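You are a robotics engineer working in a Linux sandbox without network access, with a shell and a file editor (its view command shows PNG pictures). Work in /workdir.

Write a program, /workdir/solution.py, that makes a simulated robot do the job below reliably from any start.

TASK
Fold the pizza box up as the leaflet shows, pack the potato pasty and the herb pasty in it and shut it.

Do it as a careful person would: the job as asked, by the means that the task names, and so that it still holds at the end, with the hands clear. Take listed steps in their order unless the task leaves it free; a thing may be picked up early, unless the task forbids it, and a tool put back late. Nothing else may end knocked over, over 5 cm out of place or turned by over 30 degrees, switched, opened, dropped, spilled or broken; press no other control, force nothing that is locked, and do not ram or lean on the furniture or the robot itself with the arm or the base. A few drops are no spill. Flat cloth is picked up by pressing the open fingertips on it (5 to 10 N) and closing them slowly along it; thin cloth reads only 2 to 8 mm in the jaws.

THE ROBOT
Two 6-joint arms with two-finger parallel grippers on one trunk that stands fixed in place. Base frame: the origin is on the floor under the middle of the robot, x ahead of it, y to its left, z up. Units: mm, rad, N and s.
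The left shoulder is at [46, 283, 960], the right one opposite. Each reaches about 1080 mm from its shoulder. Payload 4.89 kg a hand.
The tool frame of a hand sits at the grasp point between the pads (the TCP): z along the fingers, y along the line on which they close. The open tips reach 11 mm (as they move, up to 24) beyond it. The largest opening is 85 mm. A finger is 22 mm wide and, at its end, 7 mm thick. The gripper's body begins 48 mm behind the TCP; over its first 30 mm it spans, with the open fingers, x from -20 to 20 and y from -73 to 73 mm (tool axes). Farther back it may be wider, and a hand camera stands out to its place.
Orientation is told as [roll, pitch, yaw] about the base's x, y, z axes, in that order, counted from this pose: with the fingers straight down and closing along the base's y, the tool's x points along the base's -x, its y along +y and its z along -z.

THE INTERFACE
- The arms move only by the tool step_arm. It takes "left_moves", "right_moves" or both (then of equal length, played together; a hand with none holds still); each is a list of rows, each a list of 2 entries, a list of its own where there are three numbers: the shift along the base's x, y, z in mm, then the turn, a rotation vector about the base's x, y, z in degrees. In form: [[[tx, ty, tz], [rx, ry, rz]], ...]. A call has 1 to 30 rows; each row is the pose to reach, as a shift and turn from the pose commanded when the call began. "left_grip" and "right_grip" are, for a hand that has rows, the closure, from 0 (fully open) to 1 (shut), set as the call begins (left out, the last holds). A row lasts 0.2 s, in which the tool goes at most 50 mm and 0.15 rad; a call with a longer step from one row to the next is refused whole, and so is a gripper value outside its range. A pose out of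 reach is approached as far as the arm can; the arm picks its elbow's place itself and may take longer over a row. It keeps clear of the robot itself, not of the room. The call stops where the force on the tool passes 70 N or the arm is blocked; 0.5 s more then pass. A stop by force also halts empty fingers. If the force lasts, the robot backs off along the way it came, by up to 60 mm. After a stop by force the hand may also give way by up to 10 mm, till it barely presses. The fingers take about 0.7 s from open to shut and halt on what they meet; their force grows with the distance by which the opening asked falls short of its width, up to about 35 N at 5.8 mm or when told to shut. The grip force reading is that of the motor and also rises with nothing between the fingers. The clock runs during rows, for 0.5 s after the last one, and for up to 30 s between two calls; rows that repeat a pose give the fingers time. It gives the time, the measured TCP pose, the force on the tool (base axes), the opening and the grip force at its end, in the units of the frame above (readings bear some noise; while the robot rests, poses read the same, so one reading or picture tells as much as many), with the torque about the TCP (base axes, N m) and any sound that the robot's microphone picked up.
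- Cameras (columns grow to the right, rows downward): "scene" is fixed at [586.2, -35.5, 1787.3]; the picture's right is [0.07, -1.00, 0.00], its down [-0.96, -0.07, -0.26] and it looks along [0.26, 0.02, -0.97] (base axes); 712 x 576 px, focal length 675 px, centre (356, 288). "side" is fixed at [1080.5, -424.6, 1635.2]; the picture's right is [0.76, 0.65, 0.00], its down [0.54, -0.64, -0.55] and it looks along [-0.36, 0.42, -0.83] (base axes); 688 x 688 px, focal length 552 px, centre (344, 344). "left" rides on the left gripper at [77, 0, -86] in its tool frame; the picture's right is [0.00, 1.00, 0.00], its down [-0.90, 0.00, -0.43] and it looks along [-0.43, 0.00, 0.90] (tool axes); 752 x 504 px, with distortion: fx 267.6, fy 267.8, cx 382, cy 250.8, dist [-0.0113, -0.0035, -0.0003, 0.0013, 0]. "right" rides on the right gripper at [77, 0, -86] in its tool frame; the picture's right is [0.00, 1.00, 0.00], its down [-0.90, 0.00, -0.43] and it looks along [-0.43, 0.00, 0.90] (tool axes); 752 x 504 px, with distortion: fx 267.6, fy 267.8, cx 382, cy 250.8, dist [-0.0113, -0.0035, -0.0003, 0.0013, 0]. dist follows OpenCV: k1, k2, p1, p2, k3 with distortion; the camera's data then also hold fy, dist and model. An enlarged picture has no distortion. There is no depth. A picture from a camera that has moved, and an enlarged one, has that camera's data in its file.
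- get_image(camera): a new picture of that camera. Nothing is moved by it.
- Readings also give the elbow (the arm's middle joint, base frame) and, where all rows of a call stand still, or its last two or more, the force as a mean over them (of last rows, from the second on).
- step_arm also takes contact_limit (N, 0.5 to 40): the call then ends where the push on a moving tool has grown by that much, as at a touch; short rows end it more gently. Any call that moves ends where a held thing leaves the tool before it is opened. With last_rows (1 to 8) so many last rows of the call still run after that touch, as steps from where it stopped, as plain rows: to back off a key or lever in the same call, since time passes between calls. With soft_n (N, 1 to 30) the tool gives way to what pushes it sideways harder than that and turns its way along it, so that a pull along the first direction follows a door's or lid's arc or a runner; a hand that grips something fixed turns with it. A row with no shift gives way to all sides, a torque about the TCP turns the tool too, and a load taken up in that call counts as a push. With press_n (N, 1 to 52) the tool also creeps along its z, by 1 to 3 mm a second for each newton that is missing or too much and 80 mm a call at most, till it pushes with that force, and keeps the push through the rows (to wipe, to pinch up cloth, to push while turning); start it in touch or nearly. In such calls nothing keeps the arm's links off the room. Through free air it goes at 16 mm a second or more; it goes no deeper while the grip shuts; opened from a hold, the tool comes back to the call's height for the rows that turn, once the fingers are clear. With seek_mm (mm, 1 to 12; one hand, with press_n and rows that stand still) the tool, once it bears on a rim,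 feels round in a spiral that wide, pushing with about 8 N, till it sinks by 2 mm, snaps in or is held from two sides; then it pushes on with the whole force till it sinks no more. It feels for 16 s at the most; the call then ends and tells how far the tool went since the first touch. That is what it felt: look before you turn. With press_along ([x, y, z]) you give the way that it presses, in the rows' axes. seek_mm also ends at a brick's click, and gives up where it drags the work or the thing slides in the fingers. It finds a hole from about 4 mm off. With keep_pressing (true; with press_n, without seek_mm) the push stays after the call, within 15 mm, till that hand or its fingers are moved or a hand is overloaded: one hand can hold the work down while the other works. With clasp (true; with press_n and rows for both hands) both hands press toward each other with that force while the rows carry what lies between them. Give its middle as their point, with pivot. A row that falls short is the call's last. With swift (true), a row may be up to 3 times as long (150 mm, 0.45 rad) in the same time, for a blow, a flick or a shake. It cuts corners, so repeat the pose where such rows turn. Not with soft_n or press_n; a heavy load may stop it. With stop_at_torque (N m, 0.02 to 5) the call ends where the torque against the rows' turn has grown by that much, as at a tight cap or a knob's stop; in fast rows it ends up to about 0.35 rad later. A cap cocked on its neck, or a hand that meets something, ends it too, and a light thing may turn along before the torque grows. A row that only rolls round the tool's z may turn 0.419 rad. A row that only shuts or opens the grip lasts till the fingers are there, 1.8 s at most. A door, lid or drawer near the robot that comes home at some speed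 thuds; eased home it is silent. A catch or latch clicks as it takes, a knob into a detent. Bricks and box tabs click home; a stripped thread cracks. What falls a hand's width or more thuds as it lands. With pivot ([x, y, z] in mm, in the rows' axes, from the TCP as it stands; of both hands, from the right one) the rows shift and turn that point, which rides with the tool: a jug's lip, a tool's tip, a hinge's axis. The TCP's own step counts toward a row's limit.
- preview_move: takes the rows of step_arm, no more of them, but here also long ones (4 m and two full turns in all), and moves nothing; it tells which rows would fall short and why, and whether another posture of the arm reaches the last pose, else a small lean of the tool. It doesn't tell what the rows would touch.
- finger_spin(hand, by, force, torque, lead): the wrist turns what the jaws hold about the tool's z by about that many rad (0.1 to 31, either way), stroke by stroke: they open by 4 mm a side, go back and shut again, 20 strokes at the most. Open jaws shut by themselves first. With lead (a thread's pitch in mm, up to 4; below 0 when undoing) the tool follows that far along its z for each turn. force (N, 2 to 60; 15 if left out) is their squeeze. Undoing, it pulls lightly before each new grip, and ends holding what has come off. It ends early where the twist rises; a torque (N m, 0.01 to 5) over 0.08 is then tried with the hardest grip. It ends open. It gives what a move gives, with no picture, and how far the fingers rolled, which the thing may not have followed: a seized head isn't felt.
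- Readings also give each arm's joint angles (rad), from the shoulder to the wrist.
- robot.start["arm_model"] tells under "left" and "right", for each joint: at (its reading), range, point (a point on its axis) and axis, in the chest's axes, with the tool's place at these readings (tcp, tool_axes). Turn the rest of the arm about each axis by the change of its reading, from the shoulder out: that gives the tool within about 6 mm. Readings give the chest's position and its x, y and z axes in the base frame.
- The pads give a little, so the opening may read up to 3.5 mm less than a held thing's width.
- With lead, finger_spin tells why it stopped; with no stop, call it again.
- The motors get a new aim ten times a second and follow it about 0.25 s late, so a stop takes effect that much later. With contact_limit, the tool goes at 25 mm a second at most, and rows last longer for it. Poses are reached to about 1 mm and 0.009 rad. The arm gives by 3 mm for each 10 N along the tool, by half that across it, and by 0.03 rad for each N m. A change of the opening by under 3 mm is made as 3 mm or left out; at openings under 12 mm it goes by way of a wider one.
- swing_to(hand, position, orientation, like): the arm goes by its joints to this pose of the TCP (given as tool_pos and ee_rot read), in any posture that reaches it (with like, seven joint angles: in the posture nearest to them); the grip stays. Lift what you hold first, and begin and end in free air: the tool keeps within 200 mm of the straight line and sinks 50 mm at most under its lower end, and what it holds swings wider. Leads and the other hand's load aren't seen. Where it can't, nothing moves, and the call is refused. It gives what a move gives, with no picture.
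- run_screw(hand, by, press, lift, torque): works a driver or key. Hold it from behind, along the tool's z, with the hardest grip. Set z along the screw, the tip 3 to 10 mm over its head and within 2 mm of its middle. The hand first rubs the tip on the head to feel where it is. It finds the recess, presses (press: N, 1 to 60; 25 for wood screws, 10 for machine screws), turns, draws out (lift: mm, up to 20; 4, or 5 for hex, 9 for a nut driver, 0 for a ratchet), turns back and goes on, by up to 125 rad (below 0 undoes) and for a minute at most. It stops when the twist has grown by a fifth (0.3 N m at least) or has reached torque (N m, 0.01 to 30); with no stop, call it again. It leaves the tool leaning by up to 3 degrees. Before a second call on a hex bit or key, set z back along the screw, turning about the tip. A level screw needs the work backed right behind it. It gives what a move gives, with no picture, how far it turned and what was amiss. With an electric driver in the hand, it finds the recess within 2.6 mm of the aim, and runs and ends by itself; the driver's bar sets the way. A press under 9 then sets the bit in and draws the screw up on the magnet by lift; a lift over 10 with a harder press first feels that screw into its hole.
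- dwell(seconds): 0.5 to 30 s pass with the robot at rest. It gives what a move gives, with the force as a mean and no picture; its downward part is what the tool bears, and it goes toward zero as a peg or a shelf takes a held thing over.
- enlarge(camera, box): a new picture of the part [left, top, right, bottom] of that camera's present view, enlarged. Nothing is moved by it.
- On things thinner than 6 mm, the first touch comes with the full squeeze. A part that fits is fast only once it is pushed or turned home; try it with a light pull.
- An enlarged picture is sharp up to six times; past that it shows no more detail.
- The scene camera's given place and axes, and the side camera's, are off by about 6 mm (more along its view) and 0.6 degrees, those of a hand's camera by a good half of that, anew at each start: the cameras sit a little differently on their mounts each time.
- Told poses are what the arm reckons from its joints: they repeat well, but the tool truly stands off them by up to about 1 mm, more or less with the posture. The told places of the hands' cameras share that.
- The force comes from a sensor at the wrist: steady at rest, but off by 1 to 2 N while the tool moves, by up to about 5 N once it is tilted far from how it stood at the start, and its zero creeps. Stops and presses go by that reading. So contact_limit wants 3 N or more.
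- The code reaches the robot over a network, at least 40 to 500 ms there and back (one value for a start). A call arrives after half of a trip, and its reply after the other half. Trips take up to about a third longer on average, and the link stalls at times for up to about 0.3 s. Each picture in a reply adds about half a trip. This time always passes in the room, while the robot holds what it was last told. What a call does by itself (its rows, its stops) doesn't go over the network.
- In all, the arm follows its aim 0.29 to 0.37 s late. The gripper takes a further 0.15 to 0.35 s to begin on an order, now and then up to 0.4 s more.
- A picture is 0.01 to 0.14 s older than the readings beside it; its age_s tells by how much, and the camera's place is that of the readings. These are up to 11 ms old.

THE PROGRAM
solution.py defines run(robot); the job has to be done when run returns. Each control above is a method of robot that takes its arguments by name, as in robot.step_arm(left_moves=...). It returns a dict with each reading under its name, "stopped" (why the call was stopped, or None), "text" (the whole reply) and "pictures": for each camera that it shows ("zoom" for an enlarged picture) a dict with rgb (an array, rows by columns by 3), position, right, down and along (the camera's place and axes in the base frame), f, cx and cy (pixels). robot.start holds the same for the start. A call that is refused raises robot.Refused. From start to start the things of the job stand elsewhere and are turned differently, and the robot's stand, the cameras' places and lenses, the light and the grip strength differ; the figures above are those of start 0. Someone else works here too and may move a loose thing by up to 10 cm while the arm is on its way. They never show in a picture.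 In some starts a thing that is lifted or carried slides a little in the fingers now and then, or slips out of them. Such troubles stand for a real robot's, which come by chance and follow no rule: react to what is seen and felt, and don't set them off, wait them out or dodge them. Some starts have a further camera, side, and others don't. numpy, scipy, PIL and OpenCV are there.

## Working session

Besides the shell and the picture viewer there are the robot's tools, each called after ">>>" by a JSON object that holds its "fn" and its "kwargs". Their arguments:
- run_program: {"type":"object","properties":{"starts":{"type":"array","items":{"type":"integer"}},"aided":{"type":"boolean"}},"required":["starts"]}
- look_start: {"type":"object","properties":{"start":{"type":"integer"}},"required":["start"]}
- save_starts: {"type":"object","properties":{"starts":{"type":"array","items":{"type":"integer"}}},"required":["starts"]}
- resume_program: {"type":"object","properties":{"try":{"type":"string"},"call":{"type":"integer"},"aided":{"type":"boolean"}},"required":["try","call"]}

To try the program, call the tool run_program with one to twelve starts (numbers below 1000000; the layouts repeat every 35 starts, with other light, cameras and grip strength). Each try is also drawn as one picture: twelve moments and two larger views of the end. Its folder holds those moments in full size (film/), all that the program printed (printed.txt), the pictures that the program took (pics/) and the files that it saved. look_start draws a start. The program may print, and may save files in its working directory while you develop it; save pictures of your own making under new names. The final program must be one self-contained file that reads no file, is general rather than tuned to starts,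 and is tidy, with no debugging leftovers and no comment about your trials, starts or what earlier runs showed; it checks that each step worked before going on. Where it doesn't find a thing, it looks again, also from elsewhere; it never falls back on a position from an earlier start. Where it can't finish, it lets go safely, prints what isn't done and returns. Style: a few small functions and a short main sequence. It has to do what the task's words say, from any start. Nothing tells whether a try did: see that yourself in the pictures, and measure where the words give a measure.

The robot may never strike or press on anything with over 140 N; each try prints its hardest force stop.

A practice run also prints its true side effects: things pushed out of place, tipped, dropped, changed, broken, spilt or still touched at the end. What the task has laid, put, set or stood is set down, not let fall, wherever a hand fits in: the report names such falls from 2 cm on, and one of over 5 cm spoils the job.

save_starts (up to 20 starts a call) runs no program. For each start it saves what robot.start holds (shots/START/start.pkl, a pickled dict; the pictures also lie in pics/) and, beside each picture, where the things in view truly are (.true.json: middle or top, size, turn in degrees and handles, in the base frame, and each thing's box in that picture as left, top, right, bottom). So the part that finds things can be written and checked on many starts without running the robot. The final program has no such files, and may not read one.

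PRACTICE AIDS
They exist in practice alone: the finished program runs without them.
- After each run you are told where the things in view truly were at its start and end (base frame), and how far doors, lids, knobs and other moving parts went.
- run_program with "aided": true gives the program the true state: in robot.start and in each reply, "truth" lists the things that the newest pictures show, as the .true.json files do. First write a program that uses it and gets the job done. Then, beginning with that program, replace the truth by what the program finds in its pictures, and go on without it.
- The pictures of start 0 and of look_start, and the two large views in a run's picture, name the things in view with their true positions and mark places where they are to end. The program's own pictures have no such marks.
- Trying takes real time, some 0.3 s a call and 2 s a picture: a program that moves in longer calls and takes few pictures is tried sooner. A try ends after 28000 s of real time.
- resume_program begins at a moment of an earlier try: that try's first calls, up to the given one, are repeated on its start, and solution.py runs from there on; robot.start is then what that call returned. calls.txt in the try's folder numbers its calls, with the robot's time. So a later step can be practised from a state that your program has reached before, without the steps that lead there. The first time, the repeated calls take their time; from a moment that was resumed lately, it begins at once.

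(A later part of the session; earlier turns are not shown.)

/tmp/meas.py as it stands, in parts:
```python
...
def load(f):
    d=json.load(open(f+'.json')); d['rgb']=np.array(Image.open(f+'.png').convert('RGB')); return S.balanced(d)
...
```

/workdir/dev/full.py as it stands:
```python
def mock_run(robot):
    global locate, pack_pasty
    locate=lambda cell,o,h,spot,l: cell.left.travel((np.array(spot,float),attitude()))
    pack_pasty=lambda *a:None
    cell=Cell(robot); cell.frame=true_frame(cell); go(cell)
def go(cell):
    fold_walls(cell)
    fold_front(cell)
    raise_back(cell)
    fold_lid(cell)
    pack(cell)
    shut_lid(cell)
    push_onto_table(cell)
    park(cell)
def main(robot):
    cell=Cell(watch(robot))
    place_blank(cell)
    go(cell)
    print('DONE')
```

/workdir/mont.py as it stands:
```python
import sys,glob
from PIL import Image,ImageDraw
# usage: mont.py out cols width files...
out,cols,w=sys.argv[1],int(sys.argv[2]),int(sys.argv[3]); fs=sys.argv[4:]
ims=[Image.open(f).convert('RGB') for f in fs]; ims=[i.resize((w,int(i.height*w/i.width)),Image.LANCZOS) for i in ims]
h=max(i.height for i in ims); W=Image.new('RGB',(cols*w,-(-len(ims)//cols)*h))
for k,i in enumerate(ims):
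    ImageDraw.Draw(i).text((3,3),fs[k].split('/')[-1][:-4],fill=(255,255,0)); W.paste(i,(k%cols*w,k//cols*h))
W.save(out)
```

```bash
cd /workdir
cut -c1-150 runs/035_start7/printed.txt | head -62
```

```text
13s blank [785.1  51.2 740. ] -20.1 mount [-0.9  0.5  0.3 -0.1 -0.1 -0. ] len 951.6666666666666 edge 580.6 true ([785.0, 49.0, 741.0], -20.0)
26s dragged: e=[ 3.1 -1.1 -3.2] F=[ 5.  -3.6 14.2] w=0.0  [ 3.5 -4.9 17.5]
31s blank [646.1 166.1 740. ] -4.2 mount [-0.   0.1 -0.2 -0.   0.   0. ] len 850.0 edge None true ([646.0, 165.0, 742.0], -5.0)
41s dragged: e=[ 4.1 -0.4 -3.2] F=[ 7.1 -3.4 17. ] w=0.0  [ 5.5 -1.9 16.4]
45s blank [631.8 170.8 740. ] -1.0 mount [ 0.   0.1 -0.2 -0.   0.   0. ] len 785.0 edge None true ([632.0, 170.0, 742.0], -1.0)
70s panel held: e=[-0.5 -0.9  1.8] F=[-4.2 -2.7  3.7] w=0.0 box [ 2 -1  1] -1 Ls=136 Lfe=-3 Lbe=-2
73s panel done: e=[0.3 0.2 0.4] F=[-0.8 -0.5  0.2] w=0.0 box [ 2 -1  1] -2 Ls=79 Lfe=-1 Lbe=-1
86s squeezed: e=[5.2 0.4 2.2] F=[16.3  0.4  0.5] w=0.0  [ 1.9 -0.  -1.5]
90s prised: e=[-0.3 -0.6 -0.2] F=[ 0.5  0.2 -0.5] w=0.0 box [1 0 1] -1 Rs=6 False
100s squeezed: e=[ 5.8 -0.2  2.8] F=[15.5  0.9  0.5] w=0.0  [ 1.3 -0.  -1.5]
104s prised: e=[ 3.7 -0.3  2. ] F=[10.1  2.   2.5] w=0.0 box [1 0 1] -1 Rs=40 True
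118s panel held: e=[ 1.1 -1.5  2.3] F=[ 4.  -3.1  5.6] w=0.0 box [1 0 1] -1 Rs=138 Rfe=-6 Rbe=-6
120s panel done: e=[-0.6 -1.  -0. ] F=[-0.1 -0.1  0.3] w=0.0 box [1 0 1] -1 Rs=80 Rfe=-1 Rbe=-1
131s ear held: e=[-0.9 -0.8 -0.2] F=[-0.5 -0.1  0.3] w=0.0 box [1 0 1] -1 Rs=76 Rbe=156
134s ear done: e=[-0.9 -0.7  0.1] F=[ 0.4 -0.5 -0.4] w=0.0 box [1 0 1] -1 Rbe=92
145s ear held: e=[-0.  -0.6 -0.4] F=[0.9 0.4 0.9] w=0.0 box [1 0 1] -1 Ls=74 Lbe=161
148s ear done: e=[-0.6 -0.2 -0.2] F=[-0.2  0.1 -0.2] w=0.0 box [1 0 1] -1 Lbe=94
173s ear held: e=[ 0.1 -1.5 -0.1] F=[-0.5 -0.8 -0.1] w=0.0 box [ 0 -1  1] -2 Rs=74 Rfe=158
177s ear done: e=[-0.4  0.  -0.6] F=[ 0.1 -0.3 -0.4] w=0.0 box [ 0 -1  1] -2 Rfe=93
188s ear held: e=[-0.2 -0.8 -0.3] F=[0.9 0.  0. ] w=0.0 box [ 0 -1  1] -2 Lfe=158
191s ear done: e=[ 0.2 -0.2 -0.9] F=[-0.4  0.1 -0.5] w=0.0 box [ 0 -1  1] -2 Lfe=92
200s front lifted: e=[-0.  -0.7 -0.5] F=[ 1.2 -1.3 -0.6] w=0.0 box [ 0 -1  1] -2 F=90 T=4 I=2
203s front let go: e=[-0.4 -0.8 -1.4] F=[ 1.2  1.1 -0.3] w=0.0 box [ 0 -1  1] -2 F=44 T=1
209s on ears: e=[ 0.5 -0.1  0.8] F=[-0.1 -0.4  0.1] w=85.1 box [-1  0  1] -2
211s ears down: e=[ 0.8 -0.   1.1] F=[-0.8 -0.   3. ] w=56.8 box [-1  0  1] -2 Ls=90 Rs=91
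214s ears pressed: e=[ 1.4 -0.6 -1.4] F=[ 0.   0.  13.5] w=58.0 box [-1  0  1] -2 Ls=92 Rs=92
  220s EXTRA None stopped in row 5 (left hand): the held thing left the tool; the commanded pose is now the measured one
220s front up: e=[0. 0. 0.] F=[ 0.  -1.8  0.7] w=0.0 box [-1  0  1] -2 F=60
223s push: e=[-0.  -1.   0.2] F=[-0.1 -3.1  1.4] w=0.0 box [-1  0  2] -2 F=91 T=24 I=13
226s push: e=[-0.1  0.6  1.5] F=[ 0.4 -1.2  3.6] w=0.0 box [-1  0  1] -2 T=58
230s push: e=[-0.   2.   2.7] F=[1.2 3.3 5. ] w=0.0 box [-1  0  1] -2 T=72 I=74
238s pushed: e=[-0.2 -0.  -0.7] F=[-0.1 -0.1 -0.7] w=0.0 box [-1  0  1] -2 F=52 T=41 I=42
245s lead: e=[ 0.  -1.1  1.3] F=[ 0.7 -2.8  2.3] w=48.8 box [-2  0  1] -2 F=84 T=52 I=50 [ 1.4 -0.4  7.6]
  252s EXTRA None stopped in row 1 (right hand): the held thing left the tool; the commanded pose is now the measured one
256s shut: e=[0.3 0.3 3.1] F=[-0.9  0.4  6.4] w=9.2 box [-2  1  1] -1 Lfe=90 Rfe=90 Rbe=93 F=90 T=66 I=114 36.6
  269s EXTRA click, click None
269s eased: e=[ 1.3 -0.1  2.8] F=[ 0.3  0.1 -0.2] w=16.1 box [-1  0  2] -1 Ls=90 Rs=90 Rbe=92 T=95 I=85 [-11.7   0.8  49.8] click, click
274s front done: e=[-0.1  0.8 -1. ] F=[0.2 0.3 0. ] w=49.9 box [-1  0  2] -1 T=93
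289s slid: e=[ 0.5  4.5 -1.4] F=[-7.4  5.5 46.5] w=0.0 box [-1  3  1] 0
299s back lifted: e=[-2.   0.4 -1.8] F=[-5.1  3.8 -5.2] w=0.0 box [1 3 1] -1 B=91 lid=6 Lw=6
307s back let go: e=[ 1.2  0.1 -0.3] F=[ 0.1 -0.5  0.5] w=0.0 box [-1  0  1] -1 B=32 Lw=2
318s lid pinned: e=[ 2.9 -0.4 -0.9] F=[-3.9 -5.  39.9] w=0.0 box [-1  9 41] -1 tilt27 B=27 lid=0
321s blank [630.2  99.9 740. ] -1.3 mount [-0.  0. -0. -0. -0. -0.] len 295.0 edge None true ([630.0, 108.0, 781.0], -1.0)
336s panel held: e=[-1.2 -1.4  0.8] F=[-3.4 -2.7  1.7] w=0.0 box [ 0  9 41] -1 tilt27 Lw=98
339s panel done: e=[-0.4 -0.4  0.8] F=[0.6 0.  0.5] w=0.0 box [ 0  9 41] -1 tilt27 Lw=56
350s squeezed: e=[ 5.6 -0.4  2.3] F=[16.7 -2.9  0.8] w=0.0  [ 1.1 -0.  -1.7]
354s prised: e=[ 5.5 -0.3  3.5] F=[15.5 -0.4  3.8] w=0.0 box [ 0  9 41] -1 tilt27 Rw=34 True
367s panel held: e=[ 1.3 -0.9  0.6] F=[ 5.  -2.4  1.8] w=0.0 box [ 0  9 41] -1 tilt27 Rw=100
370s panel done: e=[ 0.  -0.2 -0.2] F=[ 0.7 -0.3 -0.5] w=0.0 box [ 0  9 41] -1 tilt27 Rw=57
381s squeezed: e=[0.5 5.5 2. ] F=[-1.3 15.9  4.7] w=0.0  [-0.  -0.4 -1.8]
385s prised: e=[0.4 5.3 3. ] F=[-1.6 15.   5.1] w=0.0 box [ 0  9 41] -1 tilt27 flap=34 True
398s panel held: e=[ 0.5 -0.   0.8] F=[ 1.3 -0.7  3.4] w=0.0 box [ 0  9 41] -1 tilt27 flap=168
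401s panel done: e=[-0.   0.1 -0.3] F=[ 0.6 -0.1 -0.1] w=0.0 box [ 0  9 41] -1 tilt27 flap=99
404s lid folded: e=[0. 0. 0.] F=[ 0.2 -0.1 -0.8] w=0.0 box [ 0 -2  1] -1 B=30
416s steady: e=[ 1.7 -0.2 -1.4] F=[ 2.5  0.7 11.6] w=0.0 box [-1 -1  2] -1
418s see  [1006 -182] -60 s0.12 (p err [27 -3  0] 6) [ 912 -214] -70 s0.09 (h err [28  1  0] 5)
422s see  [1010 -204] -65 s0.15 (p err [6 5 0] 1) [ 920 -238] -75 s0.13 (h err [3 2 0] 0)
424s see  [1012 -206] -65 s0.15 (p err [3 4 0] 1) [ 920 -238] -75 s0.14 (h err [3 2 0] 0)
430s felt: e=[-0.8 -0.1  0. ] F=[-0.2  0.5  0.8] w=76.4  11.929945825397692
432s gripped: e=[-0.7 -0.3 -0.2] F=[-0.1  0.1 -0.9] w=51.5  51.0 0.5
  436s EXTRA None stopped in row 3 (right hand): the held thing left the tool; the commanded pose is now the measured one
436s gripped: e=[0. 0. 0.] F=[-0.1 -0.4  0. ] w=49.9  49.8 0.1
```

```bash
cd /workdir; cut -c1-150 runs/035_start15/printed.txt | head -48 | grep -v -e 'ear ' ; ls runs/035_start7/pics/*.png | tail -28 | xargs -n1 basename | tr '\n' ' '; ls runs/035_start15/pics/*.png | tail -12 | xargs -n1 basename | tr '\n' ' '; python3 - <<'E'
import json
for k in range(20):
    T=json.load(open(f'/workdir/shots/{k}/pics/000_scene.true.json'))
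    T=[v for v in T.values() if isinstance(v,list)][0]
    print(k,[t['size'] for t in T if 'pasty' in t['name'] or 'board' in t['name']],end='; ')
E
```

```text
12s blank [828.3 240.4 740. ] 50.5 mount [  0.7   0.8 -11.   -0.3  -0.4  -0.2] len 796.6666666666666 edge 631.9 true ([828.0, 238.0, 741.0], 50.0)
24s dragged: e=[-1.   2.2 -3.6] F=[-5.8  4.6 16.6] w=0.0  [ 8.3  4.3 19. ]
28s blank [737.5 171.8 740. ] 16.9 mount [-0.  0. -0.  0.  0.  0.] len 775.0 edge None true ([737.0, 169.0, 742.0], 17.0)
36s dragged: e=[-0.4  1.4 -3.7] F=[-6.6  2.6 17.5] w=0.0  [ 8.8 -0.1 17.8]
40s blank [704.9 168.  740. ] 5.9 mount [-0.   0.  -0.1 -0.   0.   0. ] len 835.0 edge None true ([704.0, 166.0, 742.0], 6.0)
49s dragged: e=[-1.2  0.9 -3.6] F=[-7.4  1.  18.4] w=0.0  [ 9.  -1.8 17.7]
54s blank [697.7 168.6 740. ] 3.5 mount [-0.   0.  -0.1 -0.   0.   0. ] len 810.0 edge None true ([697.0, 166.0, 742.0], 3.0)
64s dragged: e=[ 0.7 -0.4 -3.7] F=[-3.9 -0.4 17.4] w=0.0  [ 8.2 -1.7 17.8]
68s blank [690.8 169.  740. ] 1.9 mount [-0.   0.1 -0.1 -0.   0.   0. ] len 805.0 edge None true ([690.0, 167.0, 742.0], 2.0)
77s dragged: e=[ 0.   0.1 -3.5] F=[-4.9 -1.9 16.7] w=0.0  [ 8.1 -1.2 18.9]
81s blank [688.2 169.6 740. ] 1.0 mount [-0.   0.1 -0.1 -0.   0.   0. ] len 805.0 edge None true ([687.0, 167.0, 742.0], 1.0)
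90s dragged: e=[ 0.9  0.3 -3.5] F=[-4.7 -0.6 17.8] w=0.0  [ 7.9 -1.  17. ]
95s blank [686.7 169.4 740. ] 0.6 mount [-0.   0.  -0.1 -0.   0.   0. ] len 800.0 edge None true ([685.0, 167.0, 742.0], 1.0)
120s panel held: e=[-0.6 -1.1  1.1] F=[-3.5 -3.5  6.4] w=0.0 box [ 0 -1  1] 0 Ls=137 Lfe=-5 Lbe=-5
123s panel done: e=[-0.3 -1.4 -1.2] F=[-0.1 -0.2 -1. ] w=0.0 box [ 0 -1  1] 0 Ls=79 Lfe=-1 Lbe=-1
134s squeezed: e=[ 5.2 -0.2  2.2] F=[17.2 -2.3  0.5] w=0.0  [ 1.   0.  -2.2]
137s prised: e=[4.9 0.3 3.3] F=[12.8  0.5  2.5] w=0.0 box [ 0 -1  1] 0 Rs=35 True
150s panel held: e=[ 1.  -1.2  2.4] F=[ 3.  -4.2  4.4] w=0.0 box [ 0 -1  1] 0 Rs=137 Rfe=-4 Rbe=-4
152s panel done: e=[-0.3 -0.2 -0. ] F=[-0.3 -1.3 -0.2] w=0.0 box [ 0 -1  1] 0 Rs=79 Rfe=-1 Rbe=-1
226s front lifted: e=[ 0.2 -0.3  0.3] F=[ 0.5 -2.7 -0.4] w=0.0 box [-1 -1  1] 0 Lfe=93 F=91 T=4 I=3
229s front let go: e=[-0.4  0.5  0.3] F=[-0.  -0.4  0.4] w=0.0 box [-1 -1  1] 0 Lfe=91 F=44 T=1 I=1
235s on ears: e=[ 0.3 -0.2  0.1] F=[-0.5 -0.8  1.3] w=85.2 box [-1 -1  1] 0
  237s EXTRA None stopped in row 3 (left hand): the held thing left the tool; the commanded pose is now the measured one
237s ears down: e=[0. 0. 0.] F=[-0.4 -0.8  3.2] w=58.0 box [-1 -1  1] 0 Ls=90 Rs=90
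240s ears pressed: e=[ 0.9 -0.3 -4.1] F=[-0.2 -1.5 11.5] w=60.8 box [-1 -1  1] 0 Ls=92 Rs=92
246s front up: e=[-0.3  0.4  0.7] F=[-0.6 -0.8  0.3] w=0.0 box [-1 -1  1] 0 F=88 T=4 I=4
250s push: e=[-0.   0.1  1.9] F=[-0.3 -2.   2.7] w=0.0 box [-1  0  1] 0 F=91 T=24 I=13
253s push: e=[-0.5  1.1  2.3] F=[0.  0.3 3.3] w=0.0 box [-1  0  1] 0 T=57
255s push: e=[-0.3  2.9  3. ] F=[0.9 4.7 5. ] w=0.0 box [-1  0  1] 0 T=70 I=70
263s pushed: e=[-0.6  0.3  0.1] F=[-0.3  0.7 -0.7] w=0.0 box [-1 -1  1] 0 F=51 T=40 I=39
269s lead: e=[-0.  -0.3  1.5] F=[-0.9 -1.8  2.5] w=48.8 box [-1  0  1] 0 F=88 T=51 I=48 [-0.1 -2.1  7.9]
  275s EXTRA None stopped in row 1 (right hand): the held thing left the tool; the commanded pose is now the measured one
279s shut: e=[-0.1  0.1  2.1] F=[-0.5  0.3  5.3] w=9.2 box [-1  1  1] 0 Lfe=90 Rfe=90 F=90 T=69 I=111 18.5
  291s EXTRA click, click None
291s eased: e=[ 0.1 -0.5  0.8] F=[-0.3 -0.4  0.4] w=16.4 box [-1  1  2] 0 T=95 I=86 [-12.9  -0.9  47.3] click, click
295s front done: e=[ 0.4 -0.1  0.3] F=[-0.1 -0.7  0. ] w=50.4 box [-1  0  2] 1
309s slid: e=[ 1.   3.3 -1.6] F=[-7.   5.9 45.5] w=0.0 box [-1  4  1] 1 T=93
318s back lifted: e=[-2.2  1.6 -2.2] F=[-6.3  3.4 -6.9] w=0.0 box [0 4 1] 0 B=91 lid=6 Lw=6
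324s back let go: e=[ 1.2 -0.6 -0.8] F=[-0.5 -1.5 -0.7] w=0.0 box [-1  1  1] 0 B=30 Lw=2
335s lid pinned: e=[ 1.8  0.4 -0.7] F=[-6.2 -4.4 40. ] w=0.0 box [-1 10 40] 0 tilt26 B=26 lid=0
244_left.png 247_side.png 254_side.png 256_scene.png 259_right.png 262_right.png 280_right.png 288_right.png 294_right.png 296_scene.png 302_right.png 308_right.png 314_right.png 320_right.png 331_right.png 338_right.png 341_right.png 344_right.png 352_right.png 359_right.png 369_side.png 372_side.png 374_side.png 376_side.png 378_side.png 380_side.png 387_side.png 393_side.png 266_left.png 269_side.png 276_side.png 278_scene.png 281_right.png 284_right.png 293_right.png 301_right.png 303_scene.png 306_right.png 316_right.png 320_right.png 0 [[109.0, 52.0, 22.0], [109.0, 52.0, 22.0]]; 1 [[109.0, 52.0, 22.0], [109.0, 52.0, 22.0], [150.0, 220.0, 12.0]]; 2 [[109.0, 52.0, 22.0], [109.0, 52.0, 22.0], [150.0, 220.0, 12.0]]; 3 [[109.0, 52.0, 22.0], [109.0, 52.0, 22.0], [150.0, 220.0, 12.0]]; 4 [[109.0, 52.0, 22.0], [109.0, 52.0, 22.0]]; 5 [[109.0, 52.0, 22.0], [109.0, 52.0, 22.0], [150.0, 220.0, 12.0]]; 6 [[109.0, 52.0, 22.0], [109.0, 52.0, 22.0], [150.0, 220.0, 12.0]]; 7 [[109.0, 52.0, 22.0], [109.0, 52.0, 22.0]]; 8 [[109.0, 52.0, 22.0], [109.0, 52.0, 22.0]]; 9 [[109.0, 52.0, 22.0], [109.0, 52.0, 22.0]]; 10 [[109.0, 52.0, 22.0], [109.0, 52.0, 22.0]]; 11 [[109.0, 52.0, 22.0], [109.0, 52.0, 22.0], [150.0, 220.0, 12.0]]; 12 [[109.0, 52.0, 22.0], [109.0, 52.0, 22.0], [150.0, 220.0, 12.0]]; 13 [[109.0, 52.0, 22.0], [109.0, 52.0, 22.0], [150.0, 220.0, 12.0]]; 14 [[109.0, 52.0, 22.0], [109.0, 52.0, 22.0]]; 15 [[109.0, 52.0, 22.0], [109.0, 52.0, 22.0], [150.0, 220.0, 12.0]]; 16 [[109.0, 52.0, 22.0], [109.0, 52.0, 22.0], [150.0, 220.0, 12.0]]; 17 [[109.0, 52.0, 22.0], [109.0, 52.0, 22.0], [150.0, 220.0,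 12.0]]; 18 [[109.0, 52.0, 22.0], [109.0, 52.0, 22.0], [150.0, 220.0, 12.0]]; 19 [[109.0, 52.0, 22.0], [109.0, 52.0, 22.0]]; 
```

```bash
cd /workdir; sed -n 62,66p runs/035_start7/printed.txt | cut -c1-150; p=runs/035_start7/pics; python3 mont.py /tmp/m.png 3 620 $p/259_right.png $p/262_right.png $p/280_right.png $p/288_right.png $p/294_right.png $p/302_right.png $p/308_right.png $p/314_right.png $p/320_right.png $p/331_right.png $p/338_right.png $p/359_right.png
```

```text
436s gripped: e=[0. 0. 0.] F=[-0.1 -0.4  0. ] w=49.9  49.8 0.1
439s gripped: e=[-0.2  0.1  0.1] F=[-0.4  0.3  0.1] w=49.2  48.199999999999996 2.5
  443s EXTRA None stopped in row 3 (right hand): the held thing left the tool; the commanded pose is now the measured one
443s gripped: e=[0. 0. 0.] F=[-0.3  0.1  0.2] w=56.8  47.5 0.0
446s gripped: e=[-0.3 -0.1 -0.3] F=[-0.9  0.3  0.6] w=47.6  47.0 1.8
```

View /tmp/m.png

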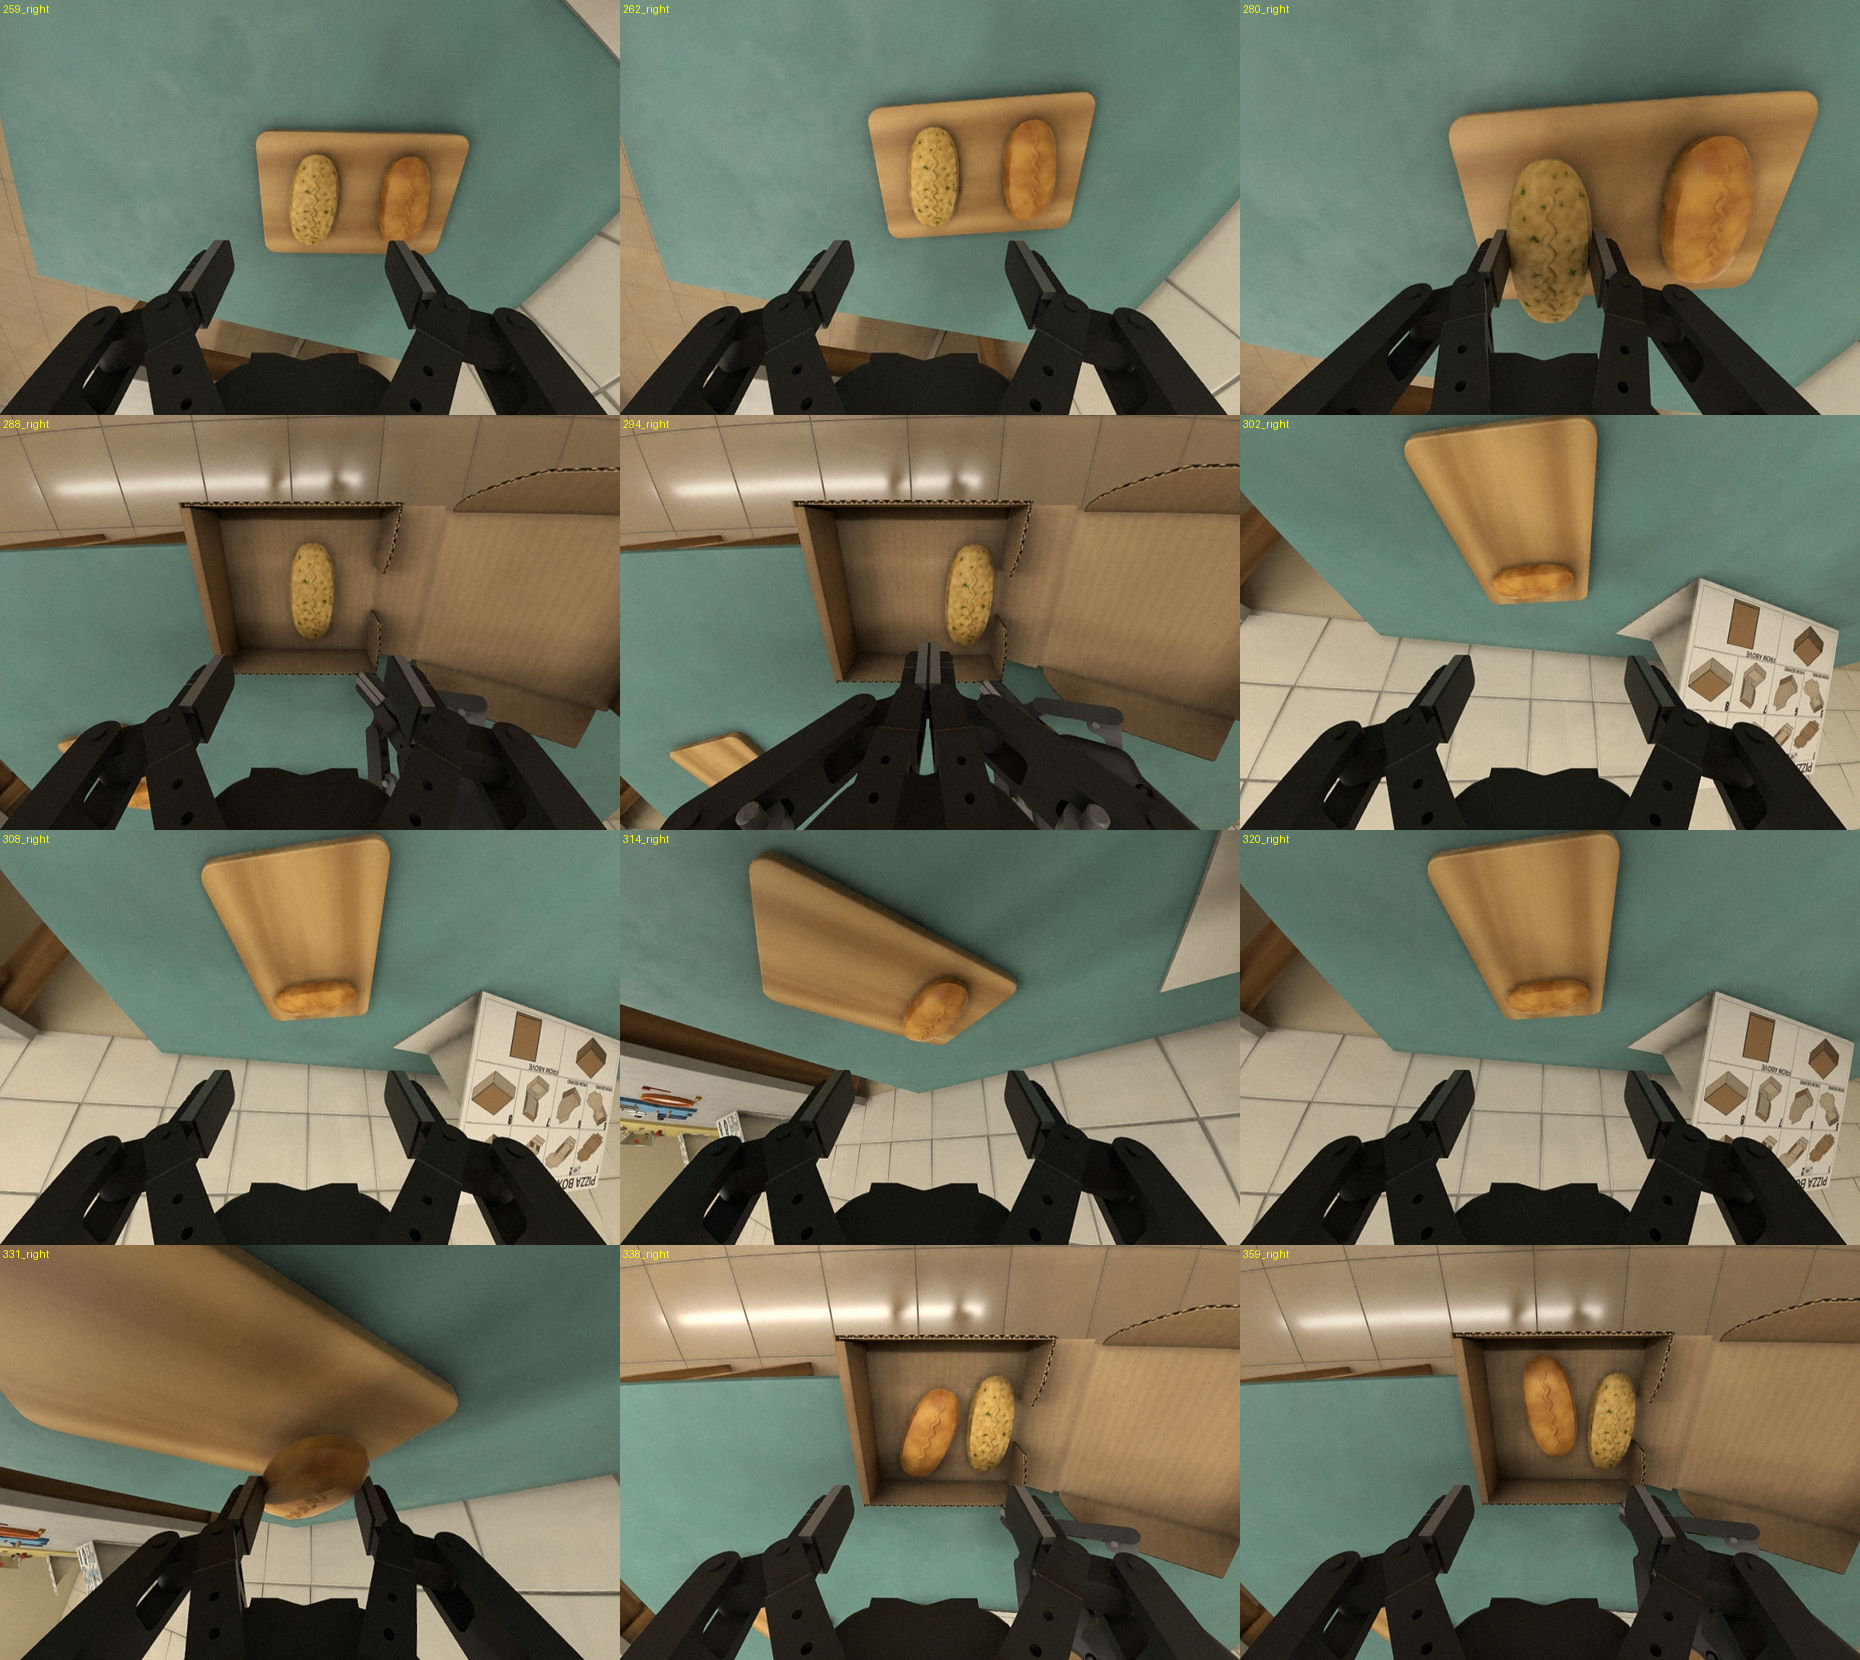

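```bash
cd /workdir; cut -c1-150 runs/033_start7/printed.txt | tail -12;  p=runs/035_start15/pics; python3 mont.py /tmp/m.png 3 560 $p/284_right.png $p/301_right.png $p/303_scene.png $p/306_right.png $p/316_right.png $p/320_right.png; tail -42 runs/035_start15/calls.txt | cut -c1-40 | tr '\n' ';'
```

```text
44s see  [1010 -200] -45 s0.11 (p err [10  0  0] 21)
48s see  [1010 -204] -65 s0.15 (p err [6 5 0] 1)
53s see  [1008 -214] -60 s0.11 (p err [-2 11  0] 6)
draw
69s see  [ 934 -236] -70 s0.17 (p err [3 2 0] 1)
72s see  [ 934 -236] -70 s0.17 (p err [3 2 0] 1)
lean 0.0
78s felt: e=[ 0.4 -0.1  0. ] F=[0.2 0.5 1.4] w=76.4   11.329945825397674
82s gripped: e=[0.4 0.  0.1] F=[-0.2 -0.2 -0.8] w=51.5   22.0
83s lifted: e=[ 0.4 -0.1 -0.1] F=[-0.1  0.  -1. ] w=51.5 box [165 -51   1] -20  21.9 None
88s shaken: e=[0.5 0.  0.3] F=[-0.5  0.3 -1. ] w=51.5 box [165 -51   1] -20  21.2
91s down: e=[0. 0. 0.] F=[-0.3 -0.3  1.1] w=51.5 box [165 -51   1] -20  [ 314.4 -335.8   35.1]
243 434.6 s get_image;244 435.4 s preview_move;245 437.4 s step_arm;246 439.8 s step_arm;247 440.8 s step_arm;248 442.6 s step_arm;249 443.7 s step_arm;250 445.5 s step_arm;251 446.9 s step_arm;252 447.0 s get_image;253 451.5 s step_arm;254 453.2 s step_arm;255 454.4 s step_arm;256 455.6 s step_arm;257 455.7 s preview_move;258 457.3 s step_arm;259 457.4 s get_image;260 461.2 s step_arm;261 461.3 s get_image;262 462.1 s preview_move;263 464.3 s step_arm;264 464.5 s get_image;265 465.2 s preview_move;266 465.4 s preview_move;267 465.5 s preview_move;268 465.6 s preview_move;269 465.8 s preview_move;270 465.9 s preview_move;271 466.0 s preview_move;272 466.2 s preview_move;273 469.4 s step_arm;274 469.5 s get_image;275 470.3 s preview_move;276 472.6 s step_arm;277 473.7 s dwell;278 473.9 s get_image;279 474.6 s preview_move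;280 474.8 s preview_move;281 476.9 s step_arm;282 478.1 s dwell;283 479.0 s step_arm;284 480.1 s dwell;
```

View /tmp/m.png

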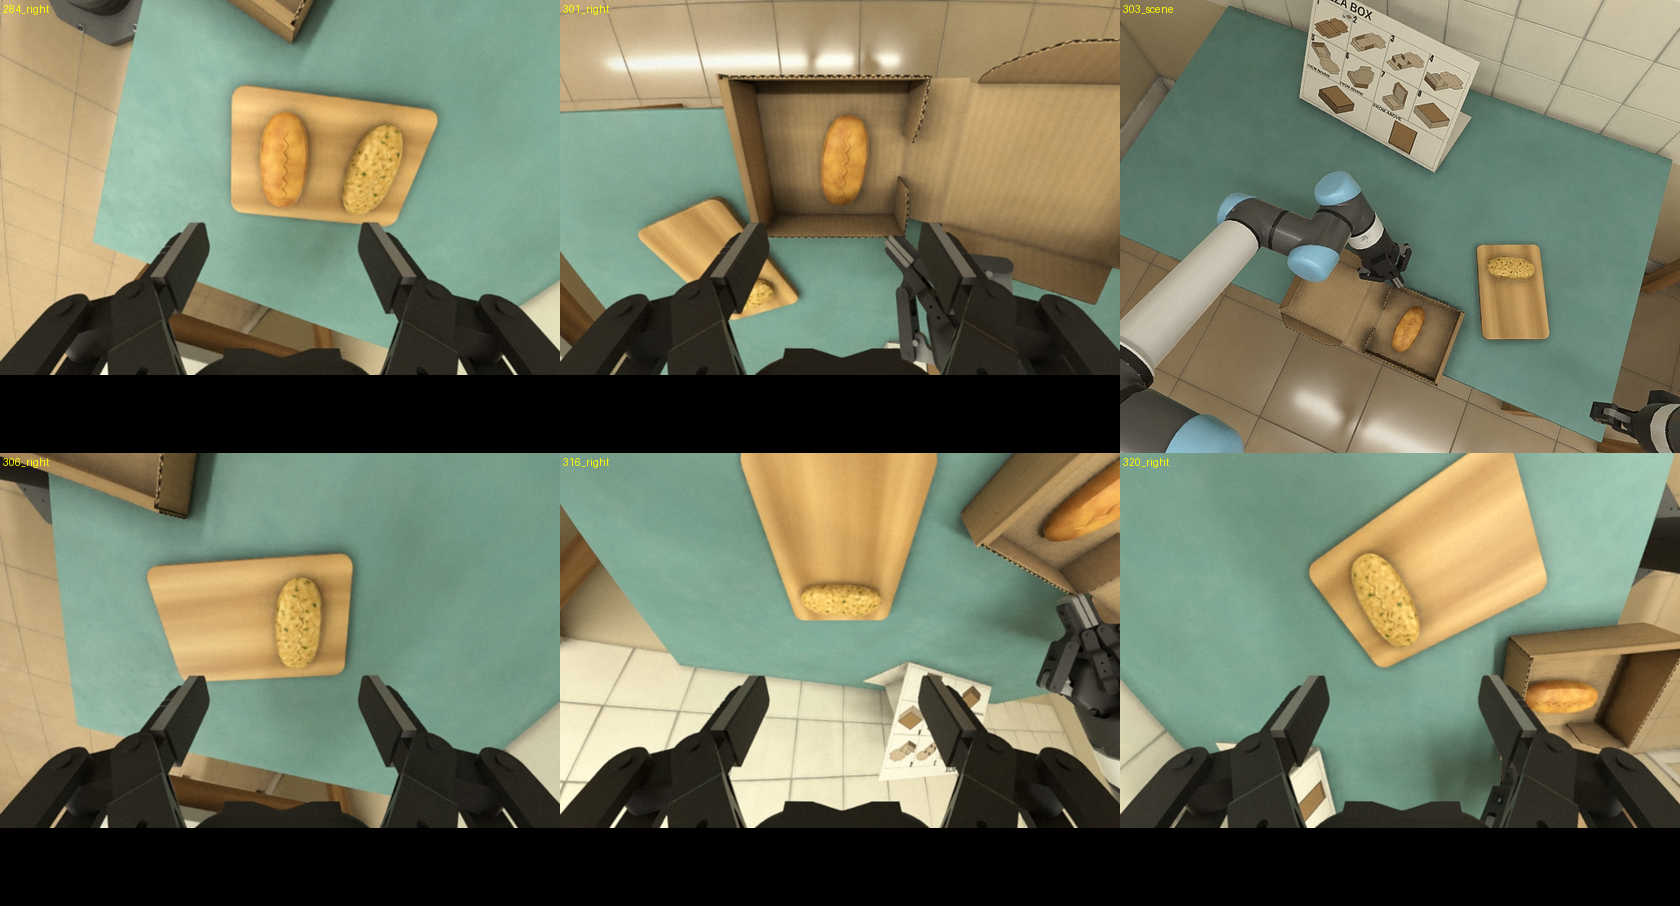

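```bash
cd /workdir; ls runs/035_start15/pics | tail -4; ls runs/035_start15; cat runs/035_start15/pics/320_right.json; echo; cat /tmp/f.py; for r in 033_start0 033_start7 033_start10 034_start0; do echo $r; ls runs/$r/pics/*.png | xargs -n1 basename | tr '\n' ' ' | tail -c 520; echo; done
```

```text
316_right.json
316_right.png
320_right.json
320_right.png
calls.txt
film
film.png
pics
printed.txt
solution.py
{"position": [880.1, -118.9, 978.1], "right": [-0.9928, 0.1199, -0.0121], "down": [0.1017, 0.8878, 0.4488], "along": [0.0646, 0.4444, -0.8935], "f": 267.6, "cx": 382.0, "cy": 250.8, "fy": 267.8, "dist": [-0.0113, -0.0035, -0.0003, 0.0013, 0], "model": "radial", "age_s": 0.102}
import pickle,numpy as np,importlib.util,cv2,json,time
sp=importlib.util.spec_from_file_location('solution','/workdir/solution.py'); S=importlib.util.module_from_spec(sp); sp.loader.exec_module(S)
for i in range(20):
    st=pickle.load(open(f'/workdir/shots/{i}/start.pkl','rb'))
    T={x['name']:x for c in st['pictures'] for x in json.load(open(f'/workdir/shots/{i}/pics/000_{c}.true.json'))['things']}
    s=''
    for k in('scene','right'):
        t=time.time(); F=S.find_pasties(S.balanced(st['pictures'][k]),763); t=time.time()-t
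        for f in F[:4]:
            n=min(('potato pasty','herb pasty'),key=lambda n:np.linalg.norm(f.origin-T[n]['centre'])); d=np.linalg.norm(f.origin-T[n]['centre'])
            s+=f" {n[0]}{d:.0f}/{(f.yaw-T[n]['yaw']+90)%180-90:.0f}/{f.score:.3f}" if d<30 else f" X{f.origin[:2].astype(int)}{f.score:.3f}"
        s+=' |'
    print(i,s)
print(t)
033_start0
000_left.png 000_right.png 000_scene.png 000_side.png 001_scene.png 003_scene.png 006_right.png 014_right.png 018_right.png 022_right.png 026_scene.png 030_right.png 033_right.png 042_right.png 046_right.png 048_right.png 
033_start7
000_left.png 000_right.png 000_scene.png 000_side.png 001_scene.png 003_scene.png 006_right.png 010_right.png 018_right.png 022_right.png 026_right.png 031_scene.png 037_right.png 044_right.png 051_right.png 057_right.png 073_right.png 077_right.png 086_right.png 089_right.png 092_right.png 
033_start10
000_left.png 000_right.png 000_scene.png 000_side.png 001_scene.png 003_scene.png 008_right.png 020_right.png 024_right.png 028_right.png 033_scene.png 039_right.png 046_right.png 066_right.png 073_right.png 085_right.png 089_right.png 091_right.png 
034_start0
167_right.png 172_right.png 181_right.png 186_side.png 192_side.png 197_side.png 200_left.png 206_left.png 209_left.png 217_left.png 224_left.png 226_left.png 235_left.png 242_left.png 244_left.png 247_side.png 252_side.png 257_scene.png 260_right.png 267_right.png 275_right.png 281_right.png 283_scene.png 287_right.png 290_right.png 299_right.png 307_right.png 316_side.png 320_side.png 322_side.png 324_side.png 326_side.png 328_side.png 330_side.png 333_side.png 
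```

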